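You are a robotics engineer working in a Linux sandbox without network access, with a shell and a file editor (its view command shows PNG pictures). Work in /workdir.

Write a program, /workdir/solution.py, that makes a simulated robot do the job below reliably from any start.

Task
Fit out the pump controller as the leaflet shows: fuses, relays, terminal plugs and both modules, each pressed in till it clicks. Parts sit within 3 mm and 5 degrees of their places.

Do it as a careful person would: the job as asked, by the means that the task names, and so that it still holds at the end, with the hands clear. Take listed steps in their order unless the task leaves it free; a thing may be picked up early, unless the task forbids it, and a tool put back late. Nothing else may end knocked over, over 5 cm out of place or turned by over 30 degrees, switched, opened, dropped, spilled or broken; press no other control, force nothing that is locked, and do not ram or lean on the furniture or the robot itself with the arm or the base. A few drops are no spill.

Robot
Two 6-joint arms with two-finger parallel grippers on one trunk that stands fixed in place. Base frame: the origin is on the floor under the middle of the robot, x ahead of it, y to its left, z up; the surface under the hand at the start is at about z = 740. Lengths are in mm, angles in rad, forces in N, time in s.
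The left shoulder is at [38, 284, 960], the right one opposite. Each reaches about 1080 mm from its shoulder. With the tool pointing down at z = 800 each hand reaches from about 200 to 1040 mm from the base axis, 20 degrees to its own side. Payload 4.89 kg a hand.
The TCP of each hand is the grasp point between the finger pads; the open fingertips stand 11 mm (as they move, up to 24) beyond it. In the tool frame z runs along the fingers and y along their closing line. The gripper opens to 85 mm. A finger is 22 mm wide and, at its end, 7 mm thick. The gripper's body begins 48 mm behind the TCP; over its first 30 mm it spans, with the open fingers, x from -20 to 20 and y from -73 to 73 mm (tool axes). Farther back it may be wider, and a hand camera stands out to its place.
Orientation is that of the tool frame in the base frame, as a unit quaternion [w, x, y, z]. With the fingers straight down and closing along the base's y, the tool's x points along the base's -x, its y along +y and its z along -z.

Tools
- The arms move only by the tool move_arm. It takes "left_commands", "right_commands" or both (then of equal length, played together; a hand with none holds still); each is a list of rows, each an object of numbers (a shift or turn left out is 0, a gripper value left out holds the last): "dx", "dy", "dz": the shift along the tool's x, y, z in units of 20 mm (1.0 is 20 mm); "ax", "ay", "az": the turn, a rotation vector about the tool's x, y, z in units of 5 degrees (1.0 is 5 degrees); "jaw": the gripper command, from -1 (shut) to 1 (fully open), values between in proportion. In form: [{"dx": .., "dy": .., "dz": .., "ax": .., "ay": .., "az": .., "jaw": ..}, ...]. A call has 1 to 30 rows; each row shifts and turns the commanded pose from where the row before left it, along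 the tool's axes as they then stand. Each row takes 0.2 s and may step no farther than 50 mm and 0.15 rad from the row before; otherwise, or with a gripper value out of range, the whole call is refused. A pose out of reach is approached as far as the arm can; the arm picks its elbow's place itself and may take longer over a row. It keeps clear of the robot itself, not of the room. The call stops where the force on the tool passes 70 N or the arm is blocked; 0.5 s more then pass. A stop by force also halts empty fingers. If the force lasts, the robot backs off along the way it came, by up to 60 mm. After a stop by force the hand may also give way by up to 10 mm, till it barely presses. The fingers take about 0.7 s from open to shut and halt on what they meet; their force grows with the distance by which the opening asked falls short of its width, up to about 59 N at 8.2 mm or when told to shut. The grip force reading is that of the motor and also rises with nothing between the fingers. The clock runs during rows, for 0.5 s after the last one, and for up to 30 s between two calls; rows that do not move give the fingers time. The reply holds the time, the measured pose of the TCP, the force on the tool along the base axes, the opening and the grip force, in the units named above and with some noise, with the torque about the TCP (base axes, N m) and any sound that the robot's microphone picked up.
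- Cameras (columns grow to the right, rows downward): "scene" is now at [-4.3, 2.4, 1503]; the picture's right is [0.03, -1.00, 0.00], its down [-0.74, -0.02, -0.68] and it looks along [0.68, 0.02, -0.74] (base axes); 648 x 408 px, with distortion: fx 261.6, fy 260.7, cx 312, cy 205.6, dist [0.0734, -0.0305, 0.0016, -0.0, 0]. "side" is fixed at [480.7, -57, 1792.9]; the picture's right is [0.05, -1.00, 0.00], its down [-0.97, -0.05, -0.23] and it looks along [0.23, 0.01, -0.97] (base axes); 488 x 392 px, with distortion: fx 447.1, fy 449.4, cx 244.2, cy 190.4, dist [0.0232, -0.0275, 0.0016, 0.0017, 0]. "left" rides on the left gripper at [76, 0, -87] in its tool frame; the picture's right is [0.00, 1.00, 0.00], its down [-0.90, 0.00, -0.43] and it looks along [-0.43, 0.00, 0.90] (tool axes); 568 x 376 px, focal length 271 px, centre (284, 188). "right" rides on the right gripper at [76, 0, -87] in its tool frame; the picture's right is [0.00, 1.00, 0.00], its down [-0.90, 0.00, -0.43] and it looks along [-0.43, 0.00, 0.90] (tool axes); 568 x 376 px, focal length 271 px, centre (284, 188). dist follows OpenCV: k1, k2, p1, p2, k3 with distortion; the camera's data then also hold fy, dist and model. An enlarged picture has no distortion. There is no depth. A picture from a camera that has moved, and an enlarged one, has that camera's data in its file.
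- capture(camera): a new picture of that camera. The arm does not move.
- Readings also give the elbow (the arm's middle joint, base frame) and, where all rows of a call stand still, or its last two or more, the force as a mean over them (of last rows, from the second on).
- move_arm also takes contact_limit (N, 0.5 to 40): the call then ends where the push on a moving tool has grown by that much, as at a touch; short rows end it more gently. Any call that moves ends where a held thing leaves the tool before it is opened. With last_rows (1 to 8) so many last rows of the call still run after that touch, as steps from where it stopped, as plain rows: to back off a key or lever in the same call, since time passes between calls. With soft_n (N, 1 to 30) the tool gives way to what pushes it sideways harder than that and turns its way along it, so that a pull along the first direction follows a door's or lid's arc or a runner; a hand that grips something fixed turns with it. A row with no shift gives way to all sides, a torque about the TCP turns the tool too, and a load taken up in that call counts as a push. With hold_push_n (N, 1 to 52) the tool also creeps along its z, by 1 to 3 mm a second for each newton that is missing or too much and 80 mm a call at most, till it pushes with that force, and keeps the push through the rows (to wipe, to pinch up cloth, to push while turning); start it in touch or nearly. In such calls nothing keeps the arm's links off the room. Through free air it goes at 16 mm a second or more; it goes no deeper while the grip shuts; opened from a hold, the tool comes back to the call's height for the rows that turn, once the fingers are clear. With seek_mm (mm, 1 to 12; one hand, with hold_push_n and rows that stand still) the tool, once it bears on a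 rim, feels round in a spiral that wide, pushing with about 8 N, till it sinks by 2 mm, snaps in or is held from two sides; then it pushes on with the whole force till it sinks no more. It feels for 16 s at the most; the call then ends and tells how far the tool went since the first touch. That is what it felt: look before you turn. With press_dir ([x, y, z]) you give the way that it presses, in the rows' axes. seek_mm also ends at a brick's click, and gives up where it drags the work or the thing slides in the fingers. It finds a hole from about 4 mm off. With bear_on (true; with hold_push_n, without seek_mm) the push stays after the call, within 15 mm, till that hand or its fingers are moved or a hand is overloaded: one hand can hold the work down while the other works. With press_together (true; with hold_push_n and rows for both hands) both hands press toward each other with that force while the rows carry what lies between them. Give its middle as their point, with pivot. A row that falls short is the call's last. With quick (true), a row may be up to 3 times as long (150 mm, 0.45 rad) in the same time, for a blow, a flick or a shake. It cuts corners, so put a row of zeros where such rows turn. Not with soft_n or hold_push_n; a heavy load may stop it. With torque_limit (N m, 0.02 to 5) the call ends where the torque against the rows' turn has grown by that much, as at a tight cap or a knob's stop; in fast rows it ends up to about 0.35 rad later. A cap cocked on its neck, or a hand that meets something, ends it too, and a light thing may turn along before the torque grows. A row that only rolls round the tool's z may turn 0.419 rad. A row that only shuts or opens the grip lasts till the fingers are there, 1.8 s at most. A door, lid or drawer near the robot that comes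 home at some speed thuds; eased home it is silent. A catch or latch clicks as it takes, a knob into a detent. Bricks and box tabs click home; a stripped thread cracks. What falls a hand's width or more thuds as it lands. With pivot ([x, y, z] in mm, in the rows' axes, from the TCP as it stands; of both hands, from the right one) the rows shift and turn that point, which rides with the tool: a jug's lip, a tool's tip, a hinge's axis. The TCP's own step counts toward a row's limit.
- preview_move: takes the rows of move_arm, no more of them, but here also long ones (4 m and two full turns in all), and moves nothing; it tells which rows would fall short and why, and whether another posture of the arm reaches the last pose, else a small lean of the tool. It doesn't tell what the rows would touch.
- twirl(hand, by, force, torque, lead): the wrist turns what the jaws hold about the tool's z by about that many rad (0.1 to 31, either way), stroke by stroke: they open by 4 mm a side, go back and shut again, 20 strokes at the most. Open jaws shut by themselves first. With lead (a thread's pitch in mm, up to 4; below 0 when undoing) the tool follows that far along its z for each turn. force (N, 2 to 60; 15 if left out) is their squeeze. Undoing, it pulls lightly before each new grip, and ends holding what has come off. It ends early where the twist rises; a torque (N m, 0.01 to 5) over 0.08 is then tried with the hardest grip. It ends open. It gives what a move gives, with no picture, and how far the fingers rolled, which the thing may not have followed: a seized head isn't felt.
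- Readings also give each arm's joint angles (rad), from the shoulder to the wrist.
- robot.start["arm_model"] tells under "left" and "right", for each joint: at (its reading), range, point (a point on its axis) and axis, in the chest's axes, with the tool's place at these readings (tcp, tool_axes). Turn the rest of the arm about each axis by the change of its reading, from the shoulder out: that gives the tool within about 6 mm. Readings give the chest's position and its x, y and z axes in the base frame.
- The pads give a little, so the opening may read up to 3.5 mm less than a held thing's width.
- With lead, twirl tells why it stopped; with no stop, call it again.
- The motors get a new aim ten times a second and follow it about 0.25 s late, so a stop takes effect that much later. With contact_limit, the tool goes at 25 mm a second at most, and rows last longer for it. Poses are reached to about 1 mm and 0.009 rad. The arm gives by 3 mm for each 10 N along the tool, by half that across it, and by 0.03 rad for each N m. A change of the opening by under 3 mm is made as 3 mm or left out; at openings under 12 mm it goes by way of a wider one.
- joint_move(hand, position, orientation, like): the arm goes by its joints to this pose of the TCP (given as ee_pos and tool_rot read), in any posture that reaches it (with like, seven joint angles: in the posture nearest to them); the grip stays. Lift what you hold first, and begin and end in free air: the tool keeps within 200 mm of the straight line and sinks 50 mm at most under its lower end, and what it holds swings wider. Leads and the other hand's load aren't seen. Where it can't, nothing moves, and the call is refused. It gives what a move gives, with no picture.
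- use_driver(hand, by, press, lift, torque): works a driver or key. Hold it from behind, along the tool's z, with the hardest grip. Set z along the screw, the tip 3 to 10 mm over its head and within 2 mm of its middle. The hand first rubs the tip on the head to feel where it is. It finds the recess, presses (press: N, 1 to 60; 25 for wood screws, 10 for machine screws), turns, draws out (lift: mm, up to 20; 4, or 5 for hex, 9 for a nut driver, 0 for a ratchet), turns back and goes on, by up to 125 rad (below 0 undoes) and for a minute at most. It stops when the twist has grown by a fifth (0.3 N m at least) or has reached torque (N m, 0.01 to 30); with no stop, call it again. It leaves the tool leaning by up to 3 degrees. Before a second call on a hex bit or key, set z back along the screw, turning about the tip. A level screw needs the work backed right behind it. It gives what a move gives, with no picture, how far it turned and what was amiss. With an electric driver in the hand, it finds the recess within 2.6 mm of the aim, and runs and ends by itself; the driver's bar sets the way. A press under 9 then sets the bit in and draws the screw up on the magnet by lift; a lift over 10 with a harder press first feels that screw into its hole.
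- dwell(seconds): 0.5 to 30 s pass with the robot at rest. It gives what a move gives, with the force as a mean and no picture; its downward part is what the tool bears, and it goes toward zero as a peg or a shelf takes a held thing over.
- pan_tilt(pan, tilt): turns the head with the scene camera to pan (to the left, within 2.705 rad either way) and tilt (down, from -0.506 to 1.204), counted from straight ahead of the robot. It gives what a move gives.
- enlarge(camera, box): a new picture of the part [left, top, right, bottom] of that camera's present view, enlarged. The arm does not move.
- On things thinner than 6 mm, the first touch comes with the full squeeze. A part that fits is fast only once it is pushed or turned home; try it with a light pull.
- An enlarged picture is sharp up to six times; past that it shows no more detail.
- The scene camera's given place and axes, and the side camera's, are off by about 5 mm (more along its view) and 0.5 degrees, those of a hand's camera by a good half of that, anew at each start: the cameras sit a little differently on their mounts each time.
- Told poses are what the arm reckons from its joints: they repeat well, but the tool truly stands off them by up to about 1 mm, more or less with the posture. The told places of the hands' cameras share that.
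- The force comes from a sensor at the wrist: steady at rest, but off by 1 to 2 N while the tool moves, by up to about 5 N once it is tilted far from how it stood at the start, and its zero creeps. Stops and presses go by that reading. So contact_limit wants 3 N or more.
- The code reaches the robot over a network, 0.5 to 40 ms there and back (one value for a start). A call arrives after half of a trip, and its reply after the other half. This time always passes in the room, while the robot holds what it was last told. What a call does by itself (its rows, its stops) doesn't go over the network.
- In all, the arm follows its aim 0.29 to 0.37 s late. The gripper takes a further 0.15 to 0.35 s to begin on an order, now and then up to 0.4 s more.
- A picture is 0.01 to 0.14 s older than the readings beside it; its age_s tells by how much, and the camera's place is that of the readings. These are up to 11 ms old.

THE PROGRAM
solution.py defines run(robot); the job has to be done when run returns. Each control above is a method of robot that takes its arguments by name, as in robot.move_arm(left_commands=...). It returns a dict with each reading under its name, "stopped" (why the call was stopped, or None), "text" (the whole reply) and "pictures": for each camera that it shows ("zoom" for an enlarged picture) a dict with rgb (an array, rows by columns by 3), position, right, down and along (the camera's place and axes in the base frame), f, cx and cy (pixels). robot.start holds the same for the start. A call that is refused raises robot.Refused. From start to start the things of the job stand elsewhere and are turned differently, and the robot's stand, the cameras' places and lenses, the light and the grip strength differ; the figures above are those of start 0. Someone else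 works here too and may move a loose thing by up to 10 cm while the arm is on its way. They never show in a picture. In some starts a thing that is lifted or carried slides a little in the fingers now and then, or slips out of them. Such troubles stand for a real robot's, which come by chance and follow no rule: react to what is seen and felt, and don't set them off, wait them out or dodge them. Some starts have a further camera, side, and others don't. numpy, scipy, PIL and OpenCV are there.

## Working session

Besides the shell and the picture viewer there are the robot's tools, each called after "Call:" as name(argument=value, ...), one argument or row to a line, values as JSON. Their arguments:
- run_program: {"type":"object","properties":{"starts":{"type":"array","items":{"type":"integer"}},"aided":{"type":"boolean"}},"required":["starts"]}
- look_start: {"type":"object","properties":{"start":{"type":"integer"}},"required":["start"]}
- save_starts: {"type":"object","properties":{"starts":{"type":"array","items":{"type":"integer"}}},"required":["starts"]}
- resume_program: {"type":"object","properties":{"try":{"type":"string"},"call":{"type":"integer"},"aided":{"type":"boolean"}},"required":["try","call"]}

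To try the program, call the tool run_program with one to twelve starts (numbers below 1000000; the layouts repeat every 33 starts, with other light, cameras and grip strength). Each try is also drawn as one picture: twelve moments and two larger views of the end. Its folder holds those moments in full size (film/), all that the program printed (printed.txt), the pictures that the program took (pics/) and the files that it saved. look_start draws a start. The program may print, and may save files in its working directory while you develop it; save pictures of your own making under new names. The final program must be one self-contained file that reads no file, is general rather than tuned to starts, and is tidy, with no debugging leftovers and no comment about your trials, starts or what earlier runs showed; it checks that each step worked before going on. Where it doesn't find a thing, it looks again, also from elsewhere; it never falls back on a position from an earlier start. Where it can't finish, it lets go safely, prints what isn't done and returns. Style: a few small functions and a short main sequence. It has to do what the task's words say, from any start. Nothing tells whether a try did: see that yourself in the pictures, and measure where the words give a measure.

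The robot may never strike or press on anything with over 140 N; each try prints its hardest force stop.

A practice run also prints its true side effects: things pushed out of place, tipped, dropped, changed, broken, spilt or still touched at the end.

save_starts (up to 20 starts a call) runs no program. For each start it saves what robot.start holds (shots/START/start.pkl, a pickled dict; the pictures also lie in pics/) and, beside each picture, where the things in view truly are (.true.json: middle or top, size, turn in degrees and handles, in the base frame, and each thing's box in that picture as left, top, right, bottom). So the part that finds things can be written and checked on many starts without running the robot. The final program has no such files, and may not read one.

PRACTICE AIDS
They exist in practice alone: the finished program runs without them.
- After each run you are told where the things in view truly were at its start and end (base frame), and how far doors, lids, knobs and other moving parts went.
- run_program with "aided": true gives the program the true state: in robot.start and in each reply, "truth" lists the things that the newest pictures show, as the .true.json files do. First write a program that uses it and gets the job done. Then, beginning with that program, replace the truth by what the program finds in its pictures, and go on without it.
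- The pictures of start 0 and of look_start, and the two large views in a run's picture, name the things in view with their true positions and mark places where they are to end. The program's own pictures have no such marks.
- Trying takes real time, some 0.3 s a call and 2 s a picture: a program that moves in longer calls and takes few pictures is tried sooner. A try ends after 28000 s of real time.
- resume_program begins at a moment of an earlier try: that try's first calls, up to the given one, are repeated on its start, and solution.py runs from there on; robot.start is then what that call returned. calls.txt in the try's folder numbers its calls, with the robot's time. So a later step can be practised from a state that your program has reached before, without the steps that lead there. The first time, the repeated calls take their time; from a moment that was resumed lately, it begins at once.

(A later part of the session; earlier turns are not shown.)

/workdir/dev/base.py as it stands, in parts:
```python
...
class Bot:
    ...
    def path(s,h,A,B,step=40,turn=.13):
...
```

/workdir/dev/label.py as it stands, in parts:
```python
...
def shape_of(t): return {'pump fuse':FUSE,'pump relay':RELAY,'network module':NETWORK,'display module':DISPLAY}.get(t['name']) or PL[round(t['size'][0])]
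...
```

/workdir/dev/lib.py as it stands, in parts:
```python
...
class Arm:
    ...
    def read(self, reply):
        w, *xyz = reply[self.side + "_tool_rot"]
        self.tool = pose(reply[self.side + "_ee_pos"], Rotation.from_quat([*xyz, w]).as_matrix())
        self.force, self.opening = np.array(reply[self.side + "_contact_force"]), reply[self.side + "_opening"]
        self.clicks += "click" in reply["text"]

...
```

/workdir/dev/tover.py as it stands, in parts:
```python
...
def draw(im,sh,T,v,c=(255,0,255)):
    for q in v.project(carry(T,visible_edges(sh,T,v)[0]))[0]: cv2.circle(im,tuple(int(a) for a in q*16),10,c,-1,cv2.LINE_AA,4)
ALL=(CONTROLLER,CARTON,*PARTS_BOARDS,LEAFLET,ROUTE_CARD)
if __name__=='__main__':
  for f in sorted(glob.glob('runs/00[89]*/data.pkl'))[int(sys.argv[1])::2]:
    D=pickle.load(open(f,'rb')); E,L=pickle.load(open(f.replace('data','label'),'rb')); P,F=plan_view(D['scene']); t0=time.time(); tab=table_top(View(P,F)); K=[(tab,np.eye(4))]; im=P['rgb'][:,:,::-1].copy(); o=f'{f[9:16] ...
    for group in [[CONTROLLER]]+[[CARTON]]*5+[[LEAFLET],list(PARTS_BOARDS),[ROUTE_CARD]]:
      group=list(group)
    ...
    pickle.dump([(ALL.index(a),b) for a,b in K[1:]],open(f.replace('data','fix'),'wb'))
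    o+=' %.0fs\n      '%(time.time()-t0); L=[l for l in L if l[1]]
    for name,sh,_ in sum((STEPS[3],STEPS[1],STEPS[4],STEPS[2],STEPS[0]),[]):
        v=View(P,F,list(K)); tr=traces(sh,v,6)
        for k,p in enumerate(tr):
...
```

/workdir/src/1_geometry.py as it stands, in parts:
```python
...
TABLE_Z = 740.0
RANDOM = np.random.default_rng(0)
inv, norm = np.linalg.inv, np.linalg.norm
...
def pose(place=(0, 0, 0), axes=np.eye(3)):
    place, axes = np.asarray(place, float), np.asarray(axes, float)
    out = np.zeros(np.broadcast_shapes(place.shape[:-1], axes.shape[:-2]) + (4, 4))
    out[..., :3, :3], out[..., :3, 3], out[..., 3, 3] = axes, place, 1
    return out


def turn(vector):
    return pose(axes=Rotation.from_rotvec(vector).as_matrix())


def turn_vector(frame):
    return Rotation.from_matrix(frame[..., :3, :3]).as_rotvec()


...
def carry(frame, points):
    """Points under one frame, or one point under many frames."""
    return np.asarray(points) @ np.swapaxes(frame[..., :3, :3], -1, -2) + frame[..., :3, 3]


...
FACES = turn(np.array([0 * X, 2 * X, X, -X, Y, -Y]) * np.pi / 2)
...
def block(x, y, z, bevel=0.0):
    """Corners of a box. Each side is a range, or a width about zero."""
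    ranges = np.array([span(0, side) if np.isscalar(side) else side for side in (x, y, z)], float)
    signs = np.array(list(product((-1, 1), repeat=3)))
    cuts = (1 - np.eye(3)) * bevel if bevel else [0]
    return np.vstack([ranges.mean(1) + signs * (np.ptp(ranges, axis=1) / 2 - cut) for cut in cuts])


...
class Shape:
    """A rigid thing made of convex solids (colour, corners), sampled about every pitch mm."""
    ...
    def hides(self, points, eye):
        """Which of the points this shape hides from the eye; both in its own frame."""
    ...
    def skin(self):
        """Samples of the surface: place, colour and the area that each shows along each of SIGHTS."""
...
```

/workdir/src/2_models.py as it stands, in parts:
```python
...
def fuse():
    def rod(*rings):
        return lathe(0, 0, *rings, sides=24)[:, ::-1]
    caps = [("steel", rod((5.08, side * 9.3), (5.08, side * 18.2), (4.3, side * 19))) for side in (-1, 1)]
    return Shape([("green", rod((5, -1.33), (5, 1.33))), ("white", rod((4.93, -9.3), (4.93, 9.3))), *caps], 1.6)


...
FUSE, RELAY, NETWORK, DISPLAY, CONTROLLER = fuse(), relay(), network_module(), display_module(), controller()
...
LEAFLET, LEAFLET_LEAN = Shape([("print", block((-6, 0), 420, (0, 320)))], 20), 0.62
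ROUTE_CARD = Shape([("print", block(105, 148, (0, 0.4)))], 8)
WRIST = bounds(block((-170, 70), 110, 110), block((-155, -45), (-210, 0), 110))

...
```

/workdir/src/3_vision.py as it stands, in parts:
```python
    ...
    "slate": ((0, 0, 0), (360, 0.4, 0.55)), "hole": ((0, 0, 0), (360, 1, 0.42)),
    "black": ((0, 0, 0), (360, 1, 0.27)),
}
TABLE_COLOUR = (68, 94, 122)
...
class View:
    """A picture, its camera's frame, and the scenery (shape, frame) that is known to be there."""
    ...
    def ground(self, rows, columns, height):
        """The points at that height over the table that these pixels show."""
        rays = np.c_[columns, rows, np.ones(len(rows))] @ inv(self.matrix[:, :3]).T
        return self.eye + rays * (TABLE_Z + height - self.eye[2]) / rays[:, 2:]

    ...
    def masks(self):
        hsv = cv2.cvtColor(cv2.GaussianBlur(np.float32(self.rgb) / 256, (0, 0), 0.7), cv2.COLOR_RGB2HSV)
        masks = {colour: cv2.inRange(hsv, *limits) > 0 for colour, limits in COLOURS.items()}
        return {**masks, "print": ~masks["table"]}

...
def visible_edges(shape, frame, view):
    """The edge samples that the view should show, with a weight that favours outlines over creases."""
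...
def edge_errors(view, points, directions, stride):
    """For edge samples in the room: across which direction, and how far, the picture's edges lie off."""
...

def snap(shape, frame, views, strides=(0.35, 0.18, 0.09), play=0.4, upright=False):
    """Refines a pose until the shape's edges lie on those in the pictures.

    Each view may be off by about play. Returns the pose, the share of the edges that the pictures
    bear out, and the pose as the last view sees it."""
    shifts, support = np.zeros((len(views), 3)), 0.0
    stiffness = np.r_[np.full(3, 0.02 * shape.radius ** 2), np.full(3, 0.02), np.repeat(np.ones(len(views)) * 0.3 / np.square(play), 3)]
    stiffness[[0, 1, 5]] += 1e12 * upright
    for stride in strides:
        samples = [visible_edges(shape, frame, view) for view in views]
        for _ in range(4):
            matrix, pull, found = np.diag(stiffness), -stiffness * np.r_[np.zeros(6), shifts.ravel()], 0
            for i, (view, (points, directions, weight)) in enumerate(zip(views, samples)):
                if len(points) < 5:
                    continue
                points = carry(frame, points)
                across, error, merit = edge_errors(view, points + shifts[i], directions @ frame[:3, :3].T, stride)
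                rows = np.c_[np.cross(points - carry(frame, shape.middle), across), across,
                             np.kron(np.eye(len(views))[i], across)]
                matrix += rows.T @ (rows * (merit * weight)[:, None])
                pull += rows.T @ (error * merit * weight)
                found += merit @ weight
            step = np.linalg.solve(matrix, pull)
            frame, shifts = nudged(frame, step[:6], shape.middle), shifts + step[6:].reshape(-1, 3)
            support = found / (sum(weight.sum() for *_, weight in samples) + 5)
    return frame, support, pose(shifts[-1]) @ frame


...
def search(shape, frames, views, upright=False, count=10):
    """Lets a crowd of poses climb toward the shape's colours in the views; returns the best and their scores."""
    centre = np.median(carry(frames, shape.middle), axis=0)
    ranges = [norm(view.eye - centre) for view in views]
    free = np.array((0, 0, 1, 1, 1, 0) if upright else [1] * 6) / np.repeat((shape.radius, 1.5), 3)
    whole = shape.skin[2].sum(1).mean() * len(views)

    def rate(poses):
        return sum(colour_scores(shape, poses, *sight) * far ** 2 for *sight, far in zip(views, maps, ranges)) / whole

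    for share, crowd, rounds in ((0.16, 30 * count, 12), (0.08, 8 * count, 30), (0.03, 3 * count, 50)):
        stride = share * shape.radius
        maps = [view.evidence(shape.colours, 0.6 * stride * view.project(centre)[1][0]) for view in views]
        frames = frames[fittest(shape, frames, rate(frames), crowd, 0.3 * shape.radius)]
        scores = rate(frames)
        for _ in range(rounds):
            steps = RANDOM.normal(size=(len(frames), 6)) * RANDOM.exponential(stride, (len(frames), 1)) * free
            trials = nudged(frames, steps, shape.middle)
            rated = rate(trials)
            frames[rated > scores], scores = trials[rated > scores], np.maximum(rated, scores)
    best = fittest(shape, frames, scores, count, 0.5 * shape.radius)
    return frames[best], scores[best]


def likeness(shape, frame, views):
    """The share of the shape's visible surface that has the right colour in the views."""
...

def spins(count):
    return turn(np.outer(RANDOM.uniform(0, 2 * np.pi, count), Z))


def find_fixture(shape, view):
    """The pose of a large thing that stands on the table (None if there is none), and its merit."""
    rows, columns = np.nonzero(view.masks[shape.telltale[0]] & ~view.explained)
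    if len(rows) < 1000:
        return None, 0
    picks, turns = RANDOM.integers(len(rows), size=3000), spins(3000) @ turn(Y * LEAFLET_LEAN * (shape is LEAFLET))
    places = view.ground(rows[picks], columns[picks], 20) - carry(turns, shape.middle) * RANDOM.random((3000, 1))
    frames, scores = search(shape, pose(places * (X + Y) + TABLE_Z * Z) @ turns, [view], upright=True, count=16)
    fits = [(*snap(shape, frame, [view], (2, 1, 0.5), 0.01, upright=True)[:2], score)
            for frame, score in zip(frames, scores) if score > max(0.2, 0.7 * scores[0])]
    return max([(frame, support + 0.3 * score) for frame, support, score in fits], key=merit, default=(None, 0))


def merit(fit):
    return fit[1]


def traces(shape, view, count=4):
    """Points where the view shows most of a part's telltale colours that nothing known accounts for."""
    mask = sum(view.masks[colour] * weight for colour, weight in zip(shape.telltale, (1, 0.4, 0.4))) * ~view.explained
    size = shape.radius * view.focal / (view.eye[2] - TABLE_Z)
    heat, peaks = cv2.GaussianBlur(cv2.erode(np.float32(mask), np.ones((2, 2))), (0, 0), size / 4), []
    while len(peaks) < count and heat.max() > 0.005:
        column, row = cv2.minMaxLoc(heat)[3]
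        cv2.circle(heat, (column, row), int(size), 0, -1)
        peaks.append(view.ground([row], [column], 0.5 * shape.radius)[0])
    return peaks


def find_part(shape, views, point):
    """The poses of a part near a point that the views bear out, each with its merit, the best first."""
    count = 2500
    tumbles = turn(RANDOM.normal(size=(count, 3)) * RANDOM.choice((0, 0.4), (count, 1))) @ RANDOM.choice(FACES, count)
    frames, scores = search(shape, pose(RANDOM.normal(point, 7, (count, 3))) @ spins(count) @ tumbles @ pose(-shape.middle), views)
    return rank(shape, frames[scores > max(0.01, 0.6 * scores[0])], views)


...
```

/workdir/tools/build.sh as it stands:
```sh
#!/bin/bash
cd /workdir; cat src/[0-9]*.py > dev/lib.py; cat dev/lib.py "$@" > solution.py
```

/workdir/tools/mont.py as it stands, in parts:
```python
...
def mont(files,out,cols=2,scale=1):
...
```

View /tmp/m.png

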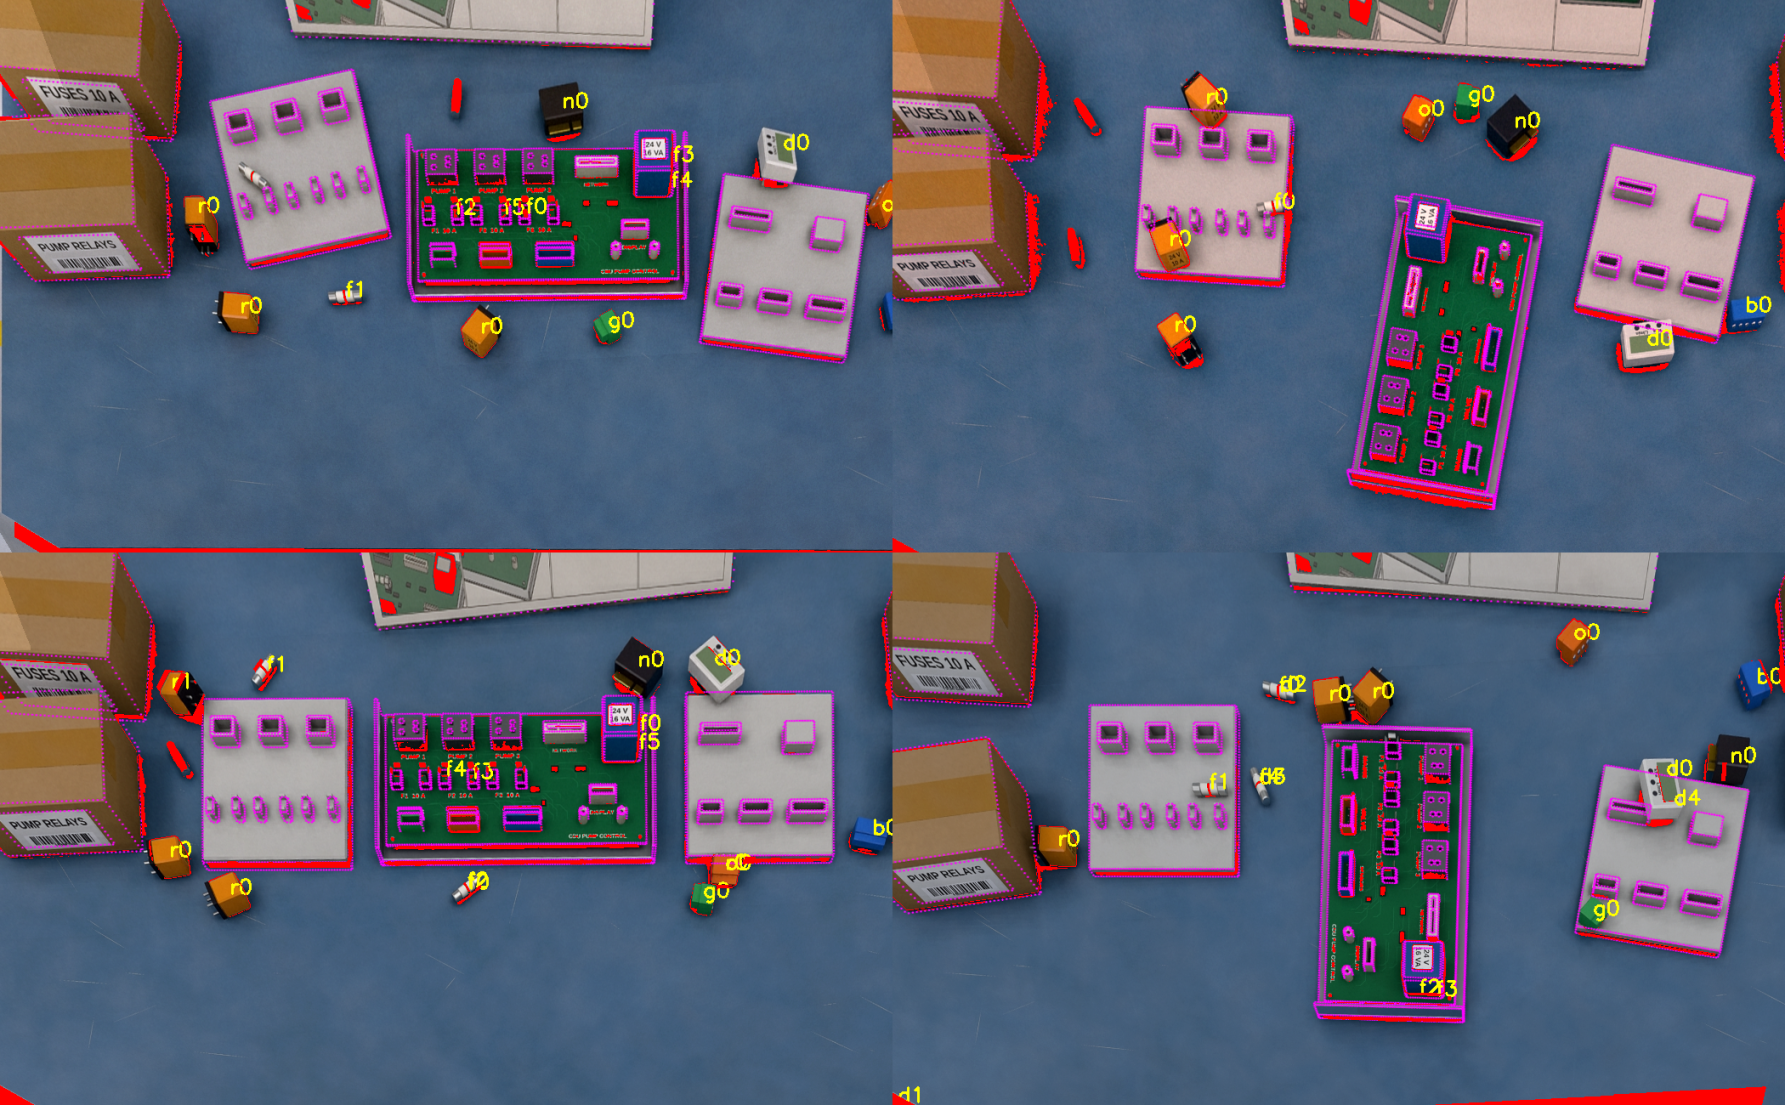

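```bash
cd /workdir && python3 - <<'E'
p='src/3_vision.py'; s=open(p).read()
s=s.replace('''def spins(count):
    return turn(np.outer(RANDOM.uniform(0, 2 * np.pi, count), Z))''','''def spins(count, widest=np.pi):
    return turn(np.outer(RANDOM.uniform(-widest, widest, count), Z))''')
s=s.replace('''    picks, turns = RANDOM.integers(len(rows), size=3000), spins(3000) @ turn(Y * LEAFLET_LEAN * (shape is LEAFLET))
''','''    picks = RANDOM.integers(len(rows), size=3000)
    turns = spins(3000, 0.5) @ turn(Y * LEAFLET_LEAN) if shape is LEAFLET else spins(3000)
''')
s=s.replace("def traces(shape, view, count=4):","def traces(shape, view, count=20):")
s=s.replace("cv2.GaussianBlur(cv2.erode(np.float32(mask), np.ones((2, 2))), (0, 0), size / 4)","cv2.GaussianBlur(np.float32(mask), (0, 0), size / 4)")
open(p,'w').write(s)
p='src/2_models.py'; s=open(p).read()
s=s.replace("*caps], 1.6)",'*caps], 1.6,\n                 telltale=["green", "white"])')
open(p,'w').write(s)
p='dev/tover.py'; s=open(p).read()
s=s.replace("tr=traces(sh,v,6)","tr=sorted(traces(sh,v),key=lambda p:CONTROLLER.hides(carry(inv(K[1][1]),[v.eye+(p-v.eye)*1.2]),carry(inv(K[1][1]),v.eye))[0])")
s=s.replace("o+=' %.0fs\\n      '%(time.time()-t0);","o=o[:8]+'%.0f '%np.degrees(np.arctan2(K[6][1][1,0],K[6][1][0,0]));")
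open(p,'w').write(s)
E
cat > dev/tpart.py <<'E'
import sys,pickle,glob,time; sys.path[:0]=['dev','tools']
from tover import *
TAB=Shape([('table',np.array(list(product(np.linspace(420,1200,20),np.linspace(-600,700,20),(TABLE_Z-5,TABLE_Z)))))],100)
def err(sh,A,B):
    d=norm(carry(A,sh.middle)-carry(B,sh.middle)+.85*Z)
    a=np.arccos(min(1,abs(A[:3,0]@B[:3,0]))) if sh is FUSE else norm(turn_vector(inv(A)@B))
    return d,np.degrees(a)
if __name__=='__main__':
  bad=[]; n=int(sys.argv[2]); only=sys.argv[3] if len(sys.argv)>3 else ''
  for f in sorted(glob.glob('runs/00[89]*/data.pkl'))[int(sys.argv[1])::2]:
    D=pickle.load(open(f,'rb')); E,L=pickle.load(open(f.replace('data','label'),'rb')); K=[(TAB,np.eye(4))]+[(ALL[i],T) for i,T in pickle.load(open(f.replace('data','fix'),'rb'))]
    o=f[9:16]+' '; t0=time.time()
    for name,t,T,I,sup,Cs in L:
        if not t or only not in name: continue
        sh=shape_of(t); V=[View(D['shots'][i],pose(-.85*Z)@C,K) for i,C in zip(I,Cs)][:n]
        R=find_part(sh,V,t['centre']+RANDOM.normal(size=3)*5)
        if not R: o+='NONE '; continue
        d,a=err(sh,R[0][0],T); second=max([m for F,m in R if err(sh,F,R[0][0])[1]>20],default=0)
        wrong=d>1.5 or a>4
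        o+=name.split()[name[0] in 'pt'][0]+'%.0f/%.0f'%(100*R[0][1],100*second)+('[%.0f,%.0f]'%(d,a) if wrong else '')+' '
        if wrong:
            for v in V[:2]:
                im=v.rgb[:,:,::-1].copy(); draw(im,sh,R[0][0],v); cv2.putText(im,f[9:16],(5,25),0,1,(0,255,255),2); bad.append(im)
    print(o,'%.0fs'%(time.time()-t0),flush=True)
  pickle.dump(bad,open(f'/tmp/bad{sys.argv[1]}.pkl','wb'))
E
cat > tools/two.sh <<'E'
#!/bin/bash
cd /workdir; export OMP_NUM_THREADS=1; s=$1; shift; python3 $s 0 "$@" > /tmp/a 2>&1 & python3 $s 1 "$@" >/tmp/b 2>&1; wait; cat /tmp/a /tmp/b
E
chmod +x tools/two.sh; tools/build.sh dev/collect.py; tools/two.sh dev/tover.py; tools/two.sh dev/tpart.py 2
```

```text
start1/ -1 n0/20:9 r0/20:11 r0/20:8 r0/18:17 d0/20:13 g0/20:3 o0/13:5 b0/20:7 f0/20:7 f2/20:11 MISS-fuse 
start3/ 8 n0/20:8 r0/20:9 r1/20:17 r1/18:21 d0/20:12 g0/15:6 o0/12:7 b0/20:7 f0/20:8 f5/20:7 f14/20:6 
start10 -7 n0/20:11 r0/20:11 r0/20:11 r0/20:13 d0/20:13 g0/19:2 o0/14:3 b0/20:8 f0/20:9 f0/20:7 f0/20:9 
start12 -3 n0/20:11 r0/20:8 r0/20:7 r0/15:12 d0/20:8 g0/10:3 o0/18:5 b0/20:7 f3/20:13 f3/20:15 f7/20:5 
start22 -0 n0/20:11 r0/20:10 r0/20:14 r0/15:13 d2/20:17 g0/20:6 o0/11:3 b0/20:9 f10/20:6 f13/20:5 MISS-fuse 
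start32 6 n0/20:11 r0/20:13 r0/20:10 r1/19:13 d0/20:6 g0/20:4 o0/13:3 b0/20:5 f0/20:14 f0/20:6 f3/20:9 
start6/ -1 n0/20:4 r0/20:10 r0/20:9 r0/18:13 d0/20:7 g0/19:3 o0/11:14 b0/20:5 f0/20:6 f0/20:6 f0/20:3 
start8/ 7 n0/20:10 r0/20:6 r0/20:5 r0/20:14 d0/20:15 g0/14:5 o0/12:6 b0/20:11 f0/20:6 f0/20:5 f2/20:10 
start2/ -3 n0/20:11 r0/20:17 r0/20:9 r0/17:21 d0/20:3 g0/14:4 o0/13:6 b0/20:9 f0/20:11 f0/20:7 f8/20:8 
start5/ 0 n0/20:7 r0/20:11 r0/20:13 r1/14:16 d0/20:7 g0/10:6 o0/12:11 b0/20:11 f0/20:7 f0/20:5 f2/20:6 
start11 -2 n0/20:22 r0/20:7 r0/20:11 r0/17:26 d0/20:7 g0/18:3 o0/11:6 b0/20:9 f0/20:5 f0/20:5 f0/20:6 
start21 -3 n0/20:6 r0/20:8 r0/20:13 r0/17:6 d3/20:21 g0/14:13 o0/11:4 b0/20:6 f0/20:8 f2/20:6 f7/20:6 
start30 8 n0/20:6 r0/20:10 r1/20:16 r1/15:12 d0/20:11 g0/11:12 o0/13:7 b0/20:9 f0/20:7 f0/20:6 f3/20:8 
start4/ 1 n0/20:12 r0/20:13 r0/20:10 r0/20:20 d0/20:19 g0/16:2 o0/15:6 b0/20:10 f0/20:15 f0/20:10 f0/20:7 
start7/ -5 n0/20:15 r0/20:10 r0/20:11 r0/18:11 d0/20:9 g0/20:3 o0/10:6 b0/20:5 f0/20:6 MISS-fuse MISS-fuse 
start9/ -4 n0/20:24 r0/20:7 r0/20:10 r0/17:6 d0/20:9 g0/14:11 o0/12:3 b0/20:10 f0/20:8 MISS-fuse MISS-fuse 
start1/ r80/77 f71/0 r70/65[0,180] f65/0 r79/72 f73/36 p58/39 p38/32[1,179] p55/48 n78/51 d69/0  8s
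start3/ r74/69 f71/0 r75/68 f21/19[17,49] r76/74 f70/0 p56/32 p58/37 p55/35 n74/46 d73/0  8s
start10 r70/65 f67/0 NONE f57/0 r67/65[0,180] f67/0 p61/44 p66/39 p62/37 n81/47 d76/23  7s
start12 r72/64 f66/36 r65/65 f68/40[3,1] r73/67 f67/29 p59/39 p60/38 p58/46 n77/45 d71/20  7s
start22 r77/77[0,180] f68/0 r72/68 f60/0 r75/71 f63/0 p61/41 p56/38 p55/39 n71/42 d64/21  8s
start32 r43/34 f62/0 r42/41[0,180] f64/0 r72/63 f67/0 p57/37 p59/28 p46/35 n78/44 d68/19  7s
start6/ r68/66 f59/0 r67/67[0,179] f53/0 r70/66 f63/43 p59/35 p62/45 p61/36 n73/37 d52/34  8s
start8/ r58/38[0,180] f66/16 r39/35[13,178] f67/0 r72/66 f71/0 p64/42 p65/36 p61/34 n24/7[0,180] d65/0  7s
start2/ r77/76 f29/12[25,79] r65/65[0,180] f64/0 r73/70[0,180] f61/0 p42/29[1,7] p53/36 p52/36 n37/30 d58/16  8s
start5/ r63/58 f65/0 r76/72 f64/0 r77/73 f64/0 p59/36 p65/43 p56/37 n72/42 d77/17  8s
start11 r66/64 f59/0 r70/69 f56/0 r73/64 f57/0 p52/26 p54/40 p50/31 n59/35 d69/21  8s
start21 r70/69 f62/0 r66/61 f60/0 r58/58[0,180] f26/10[31,29] p64/37 p63/41 p63/35 n74/33 d73/0  7s
start30 r73/71[0,180] f59/0 r75/72 f70/20 r71/68 f61/0 p59/40 p59/38 p50/37 n81/48 d33/23  7s
start4/ r72/66[0,180] f70/42[3,0] r75/70 f71/0 r77/69 f71/0 p59/37 p58/41 p52/37 n68/42 d56/32  7s
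start7/ r65/62[0,180] f58/0 r71/65 f53/0 r70/68 f58/0 p66/47 p31/20 p61/37 n42/25 d71/19  8s
start9/ r76/75[0,180] f72/0 r79/78[0,180] f68/0 r77/69 f65/0 p66/36 p54/39 p59/44 n83/43 d78/27  7s
```

```bash
cd /workdir && python3 - <<'E'
p='src/3_vision.py'; s=open(p).read()
s=s.replace('''    mask = sum(view.masks[colour] * weight for colour, weight in zip(shape.telltale, (1, 0.4, 0.4))) * ~view.explained
''','''    first, *others = [np.float32(view.masks[colour] & ~view.explained) for colour in shape.telltale]
    mask = first + 0.3 * sum(cv2.erode(other, np.ones((4, 4))) for other in others)
''').replace("cv2.GaussianBlur(np.float32(mask), (0, 0), size / 4)","cv2.GaussianBlur(mask, (0, 0), size / 4)")
open(p,'w').write(s)
p='dev/tpart.py'; s=open(p).read()
s=s.replace("wrong=d>1.5 or a>4","wrong=d>1.5 or a>4 and not(sh is RELAY and a>176)")
open(p,'w').write(s)
E
tools/build.sh dev/collect.py; tools/two.sh dev/tover.py | sed 's/ n0.* d/ d/; s/ g0.* b0[^ ]*//'; tools/two.sh dev/tpart.py 2 >/dev/null; cat > tools/bad.py <<'E'
import pickle,sys; sys.path.insert(0,'tools'); from mont import mont
B=sum([pickle.load(open(f'/tmp/bad{i}.pkl','rb')) for i in(0,1)],[]); print(len(B)); mont(B[:24],'/tmp/m.png',6,.55)
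E
python3 tools/bad.py
```

```text
start1/ -1 d0/20:14 f0/20:8 f4/20:13 f4/20:10 
start3/ 8 d0/20:8 f5/20:8 f9/20:7 f10/20:6 
start10 -7 d0/20:13 f0/20:9 f0/20:7 f0/19:9 
start12 -3 d0/20:8 f3/20:5 f4/20:15 f5/20:17 
start22 -0 d4/20:20 f12/20:6 f14/20:5 f17/20:10 
start32 6 d0/20:6 f3/20:14 f3/20:6 f7/20:9 
start6/ -1 d0/20:7 f0/20:3 f0/20:6 f0/20:6 
start8/ 7 d0/20:16 f0/17:6 f2/15:10 f3/15:6 
start2/ -3 d0/20:7 f0/20:11 f0/20:8 f1/20:8 
start5/ 0 d0/20:7 f0/20:7 f2/20:5 f2/19:7 
start11 -2 d0/20:7 f0/20:6 f0/20:6 f0/19:6 
start21 -3 d0/20:29 f0/20:8 f2/20:6 f3/20:6 
start30 8 d0/20:9 f0/19:7 f0/17:6 f1/15:8 
start4/ 1 d0/20:19 f0/20:16 f0/20:11 f0/20:7 
start7/ -5 d0/20:8 MISS-fuse MISS-fuse MISS-fuse 
start9/ -4 d0/20:9 MISS-fuse MISS-fuse MISS-fuse 
18
```

View /tmp/m.png

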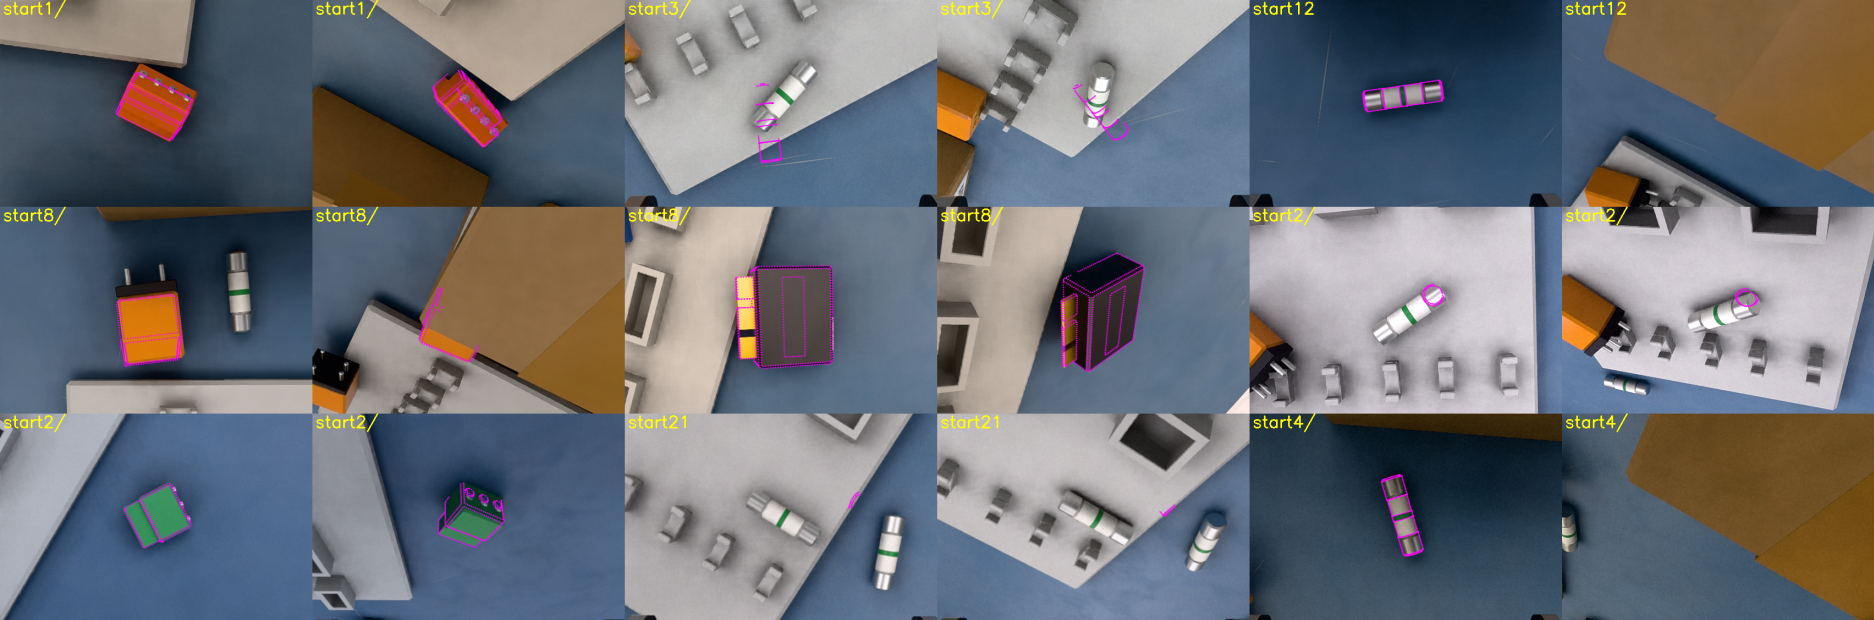

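```bash
cd /workdir && python3 - <<'E'
import cv2,sys; sys.path.insert(0,'tools'); from mont import mont
mont([cv2.imread(f'/tmp/ov_{s}.png') for s in (7,9,22,3)],'/tmp/m.png',2,.5)
E
```

```text
(no output)
```

View /tmp/m.png

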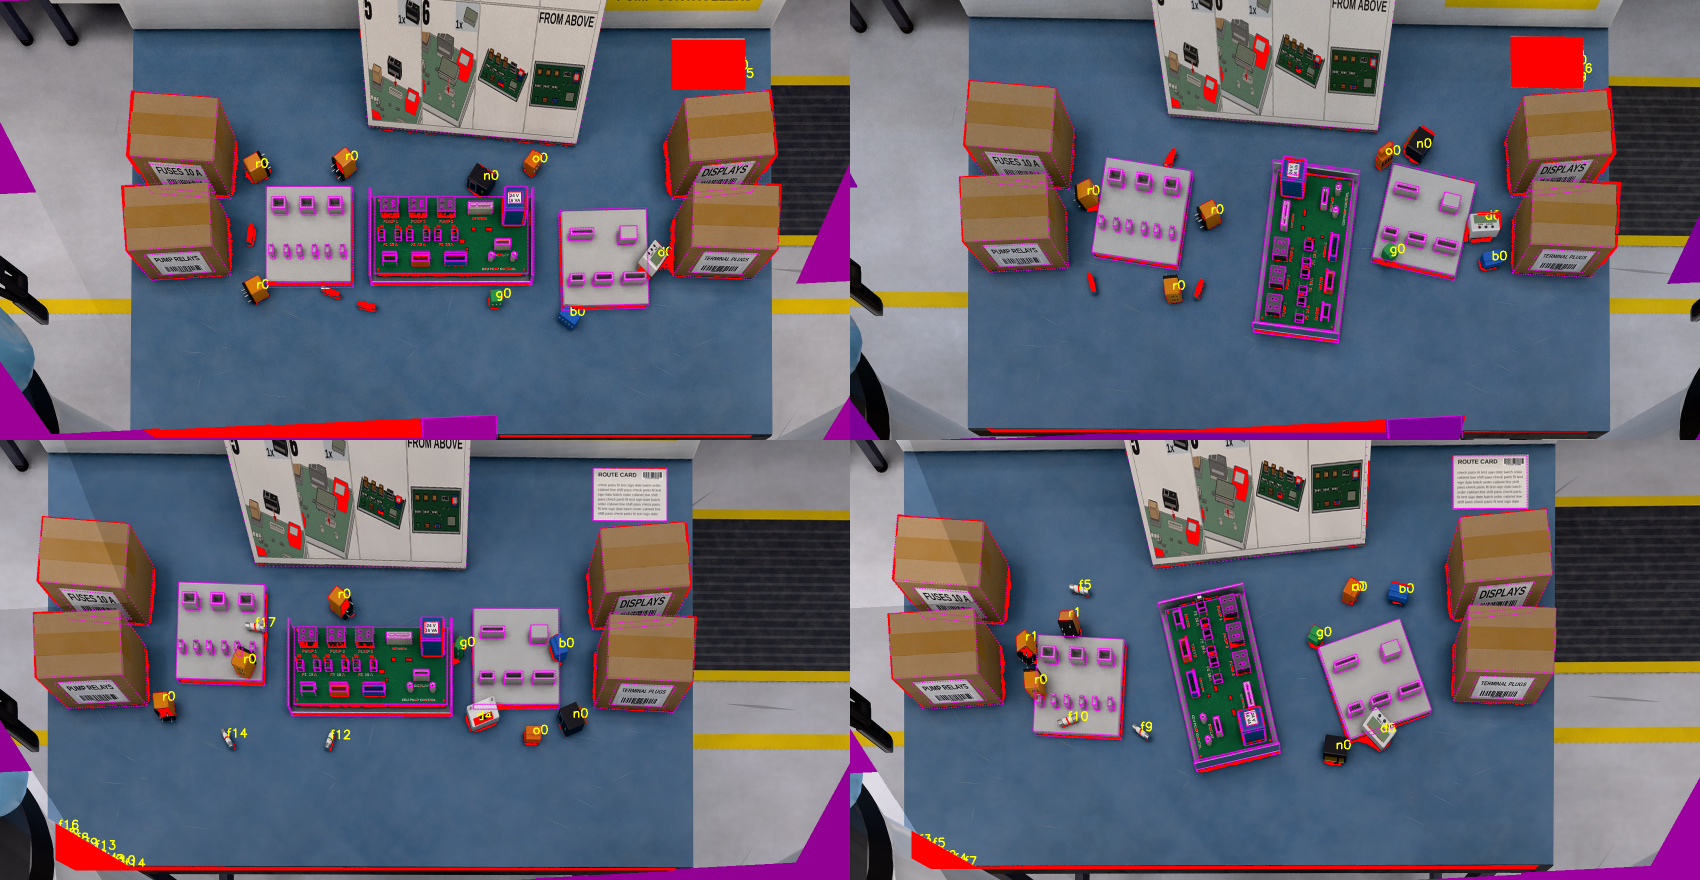

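```bash
cd /workdir && python3 - <<'E'
p='src/2_models.py'; s=open(p).read()
s=s.replace('ROUTE_CARD = Shape([("print", block(105, 148, (0, 0.4)))], 8)\n','')
s=s.replace('telltale=["green", "white"])','[block(38, 10, 5), block(38, 10, 10)], ["green", "white"])')
open(p,'w').write(s)
p='src/3_vision.py'; s=open(p).read()
s=s.replace('''    "black": ((0, 0, 0), (360, 1, 0.27)),
''','''    "black": ((0, 0, 0), (360, 1, 0.27)), "sheen": ((0, 0, 0), (360, 0.15, 0.45)),
''').replace('''{**masks, "print": ~masks["table"]}''','''{**masks, "print": ~masks["table"], "black": masks["black"] | masks["sheen"]}''')
s=s.replace('''play=0.4, upright=False):
    """Refines a pose until the shape's edges lie on those in the pictures.

    Each view may be off by about play. Returns the pose, the share of the edges that the pictures
    bear out, and the pose as the last view sees it."""''','''play=0.4, axis=None):
    """Refines a pose until the shape's edges lie on those in the pictures.

    Each view may be off by about play. With an axis, the shape only turns about it and slides across it.
    Returns the pose, the share of the edges that the pictures bear out, and the pose as the last view sees it."""''')
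s=s.replace('''    stiffness[[0, 1, 5]] += 1e12 * upright
''','''    lock = np.zeros((len(stiffness),) * 2)
    if axis is not None:
        lock[:3, :3], lock[3:6, 3:6] = np.eye(3) - np.outer(axis, axis), np.outer(axis, axis)
''').replace("matrix, pull, found = np.diag(stiffness), ","matrix, pull, found = np.diag(stiffness) + 1e10 * lock, ")
s=s.replace("0.01, upright=True)[:2]","0.01, Z)[:2]")
s=s.replace('''    whole = shape.skin[2].sum(1).mean() * len(views)
''','''    areas = np.bincount(shape.skin[1], shape.skin[2].mean(0))
    whole, telltale = areas.sum() * len(views), shape.colours.index(shape.telltale[0])
''').replace('''for view in views]
        frames = frames[fittest''','''for view in views]
        for one in maps:
            one[telltale] = np.maximum(one[telltale], (one[telltale] + 1) * 0.3 * areas.sum() / areas[telltale] - 1)
        frames = frames[fittest''')
a=s.index('def traces')
s=s[:a]+'''def traces(shape, view, count=20):
    """Points where the view shows most of a part's telltale colours that nothing known accounts for."""
    size = shape.radius * view.focal / (view.eye[2] - TABLE_Z)
    heat, *lesser = [np.uint8(view.masks[colour] & ~view.explained) for colour in shape.telltale]
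    for mask in lesser:
        _, labels, stats, _ = cv2.connectedComponentsWithStats(mask)
        heat = heat + 0.3 * cv2.erode(mask * (stats[:, cv2.CC_STAT_AREA] < 4 * size ** 2)[labels], np.ones((4, 4)))
    heat, peaks = cv2.GaussianBlur(np.float32(heat), (0, 0), size / 4), []
    while len(peaks) < count and heat.max() > 0.01:
        column, row = cv2.minMaxLoc(heat)[3]
        cv2.circle(heat, (column, row), int(size), 0, -1)
        peaks.append(view.ground([row], [column], 0.5 * shape.radius)[0])
    return peaks


def find_part(shape, views, point):
    """The pose of a part near a point that the views bear out best, and its merit."""
    count = 2500
    tumbles = turn(RANDOM.normal(size=(count, 3)) * RANDOM.choice((0, 0.4), (count, 1))) @ RANDOM.choice(FACES, count)
    frames, scores = search(shape, pose(RANDOM.normal(point, 7, (count, 3))) @ spins(count) @ tumbles @ pose(-shape.middle), views)
    frame, _ = max([match(shape, frame, views) for frame in frames[scores >= scores[0] - 0.4 * abs(scores[0])]], key=merit)
    return max([match(shape, frame @ twin, views) for twin in twins(shape)],
               key=lambda fit: merit(fit) * (1 + keyed(shape, fit[0], views)))


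def match(shape, frame, views, axis=None):
    """The nearest pose of a part that fits the views, and its merit."""
    frame, support, _ = snap(shape, frame, views, (0.5, 0.25, 0.12), axis=axis)
    return frame, support * likeness(shape, frame, views) ** 2


def twins(shape):
    """The turns that leave a part's body looking much the same."""
    middle, size = shape.boxes[0].mean(0), np.ptp(shape.boxes[0], axis=0)
    turns = np.concatenate([turn(Z * quarter * np.pi / 2) @ FACES for quarter in range(4)])
    return pose(middle) @ turns[norm(abs(carry(turns, size)) - size, axis=1) < 2] @ pose(-middle)


def keyed(shape, frame, views):
    """The share of the edges of a part's pins or tongues that the views bear out."""
    found = whole = 0
    for view in views:
        points, directions, weight = visible_edges(shape, frame, view)
        low = points[:, 2] < -0.5
        if low.any():
            found += weight[low] @ edge_errors(view, carry(frame, points[low]), directions[low] @ frame[:3, :3].T, 0.1)[2]
            whole += weight[low].sum()
    return found / (whole + 5)
'''
open(p,'w').write(s)
p='dev/tover.py'; s=open(p).read()
s=s.replace(",[ROUTE_CARD]","").replace(",ROUTE_CARD","")
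open(p,'w').write(s)
p='dev/tpart.py'; s=open(p).read()
s=s.replace("R=find_part(sh,V,t['centre']+RANDOM.normal(size=3)*5)","R=[find_part(sh,V,t['centre']+RANDOM.normal(size=3)*5)]")
s=s.replace("+'%.0f/%.0f'%(100*R[0][1],100*second)+","+'%.0f'%(100*R[0][1])+('(%.0f/%.0f)'%tuple(100*keyed(sh,match(sh,pose(-.85*Z)@T@q,V)[0],V) for q in (np.eye(4),turn(Z*np.pi))) if sh is RELAY else '')+").replace(" and not(sh is RELAY and a>176)","")
open(p,'w').write(s)
E
tools/build.sh dev/collect.py; tools/two.sh dev/tover.py | sed 's/:[0-9]*//g; s/\/[0-9]*//g'; tools/two.sh dev/tpart.py 3; python3 tools/bad.py
```

```text
start1 -1 n0 r0 r0 r0 d0 g0 o0 b0 f0 f4 f4 
start3 8 n0 r0 r1 r1 d0 g0 o0 b0 f0 f0 f0 
start10 -7 n0 r0 r0 r0 d0 g0 o0 b0 f0 f0 f0 
start12 -3 n0 r0 r0 r0 d0 g0 o0 b0 f0 f1 f1 
start22 -0 n0 r0 r0 r0 d0 g0 o0 b0 f0 f0 f0 
start32 6 n0 r0 r0 r1 d0 g0 o0 b0 f0 f0 f2 
start6 -1 n0 r0 r0 r0 d0 g0 o0 b0 f0 f0 f0 
start8 6 n0 r0 r0 r0 d0 g0 o0 b0 f0 f2 f3 
start2 -3 n0 r0 r0 r0 d0 g0 o0 b0 f0 f0 f1 
start5 0 n0 r0 r0 r1 d0 g0 o0 b0 f0 f2 f2 
start11 -2 n0 r0 r0 r0 d0 g0 o0 b0 f0 f0 f0 
start21 -3 n0 r0 r0 r0 d0 g0 o0 b0 f0 f2 f3 
start30 8 n0 r0 r1 r1 d0 g0 o0 b0 f0 f0 f1 
start4 1 n0 r0 r0 r0 d0 g0 o0 b0 f0 f0 f0 
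start7 -5 n0 r0 r0 r0 d0 g0 o0 b0 f0 f0 f0 
start9 -4 n0 r0 r0 r0 d0 g0 o0 b0 f0 f0 f0 
start1/ r76(64/41) f67 r67(62/49) f70 r76(66/41) f74 p58 p63 p54 n79 d67  15s
start3/ r70(63/41) f69 r75(64/50) f71 r75(61/36) f70 p55 p60 p56 n76 d74  14s
start10 r70(62/42) f63 r26(8/7)[52,99] f56 r68(63/46) f60 p57 p63 p61 n79 d75  13s
start12 r71(61/43) f64 r69(55/50) f61[2,1] r72(51/52) f57 p57 p59 p55 n73 d67  14s
start22 r77(66/44) f67 r71(53/43) f62 r75(57/53) f64 p57 p57 p53 n72 d64  15s
start32 r54(54/49) f62 r56(66/44) f62 r72(59/41) f67 p54 p59 p48 n75 d68  13s
start6/ r69(53/51) f54 r63(58/52) f49 r70(55/42) f65 p59 p62 p58 n76 d51  12s
start8/ r64(60/48) f66 r60(47/32) f69 r72(66/35) f68 p61 p62 p59[0,4] n42 d67  12s
start2/ r74(58/48) f71 r69(46/44) f62 r74(65/52) f65 p51 p53 p50 n53 d52  14s
start5/ r67(62/42) f62 r74(61/32) f61 r75(56/38) f60 p60 p60 p54 n78 d77  15s
start11 r67(55/36) f59 r67(63/43) f56 r72(67/32) f54 p51 p53 p49 n65 d69  14s
start21 r68(46/38) f63 r66(59/49) f59 r62(43/36) f60 p68 p61 p63 n80 d73  14s
start30 r73(56/43) f56 r65(60/47) f71 r72(62/47) f59 p53 p60 p49 n79 d34  13s
start4/ r75(56/43) f26[2,1] r75(61/45) f67 r78(60/52) f68 p56 p59 p52 n70 d59  14s
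start7/ r69(66/41) f56 r71(51/42) f48 r68(49/39) f52 p64 p41 p61 n75 d68  13s
start9/ r77(51/38) f67 r78(63/54) f71 r79(68/42) f63 p68 p54 p60 n80 d80  13s
8
```

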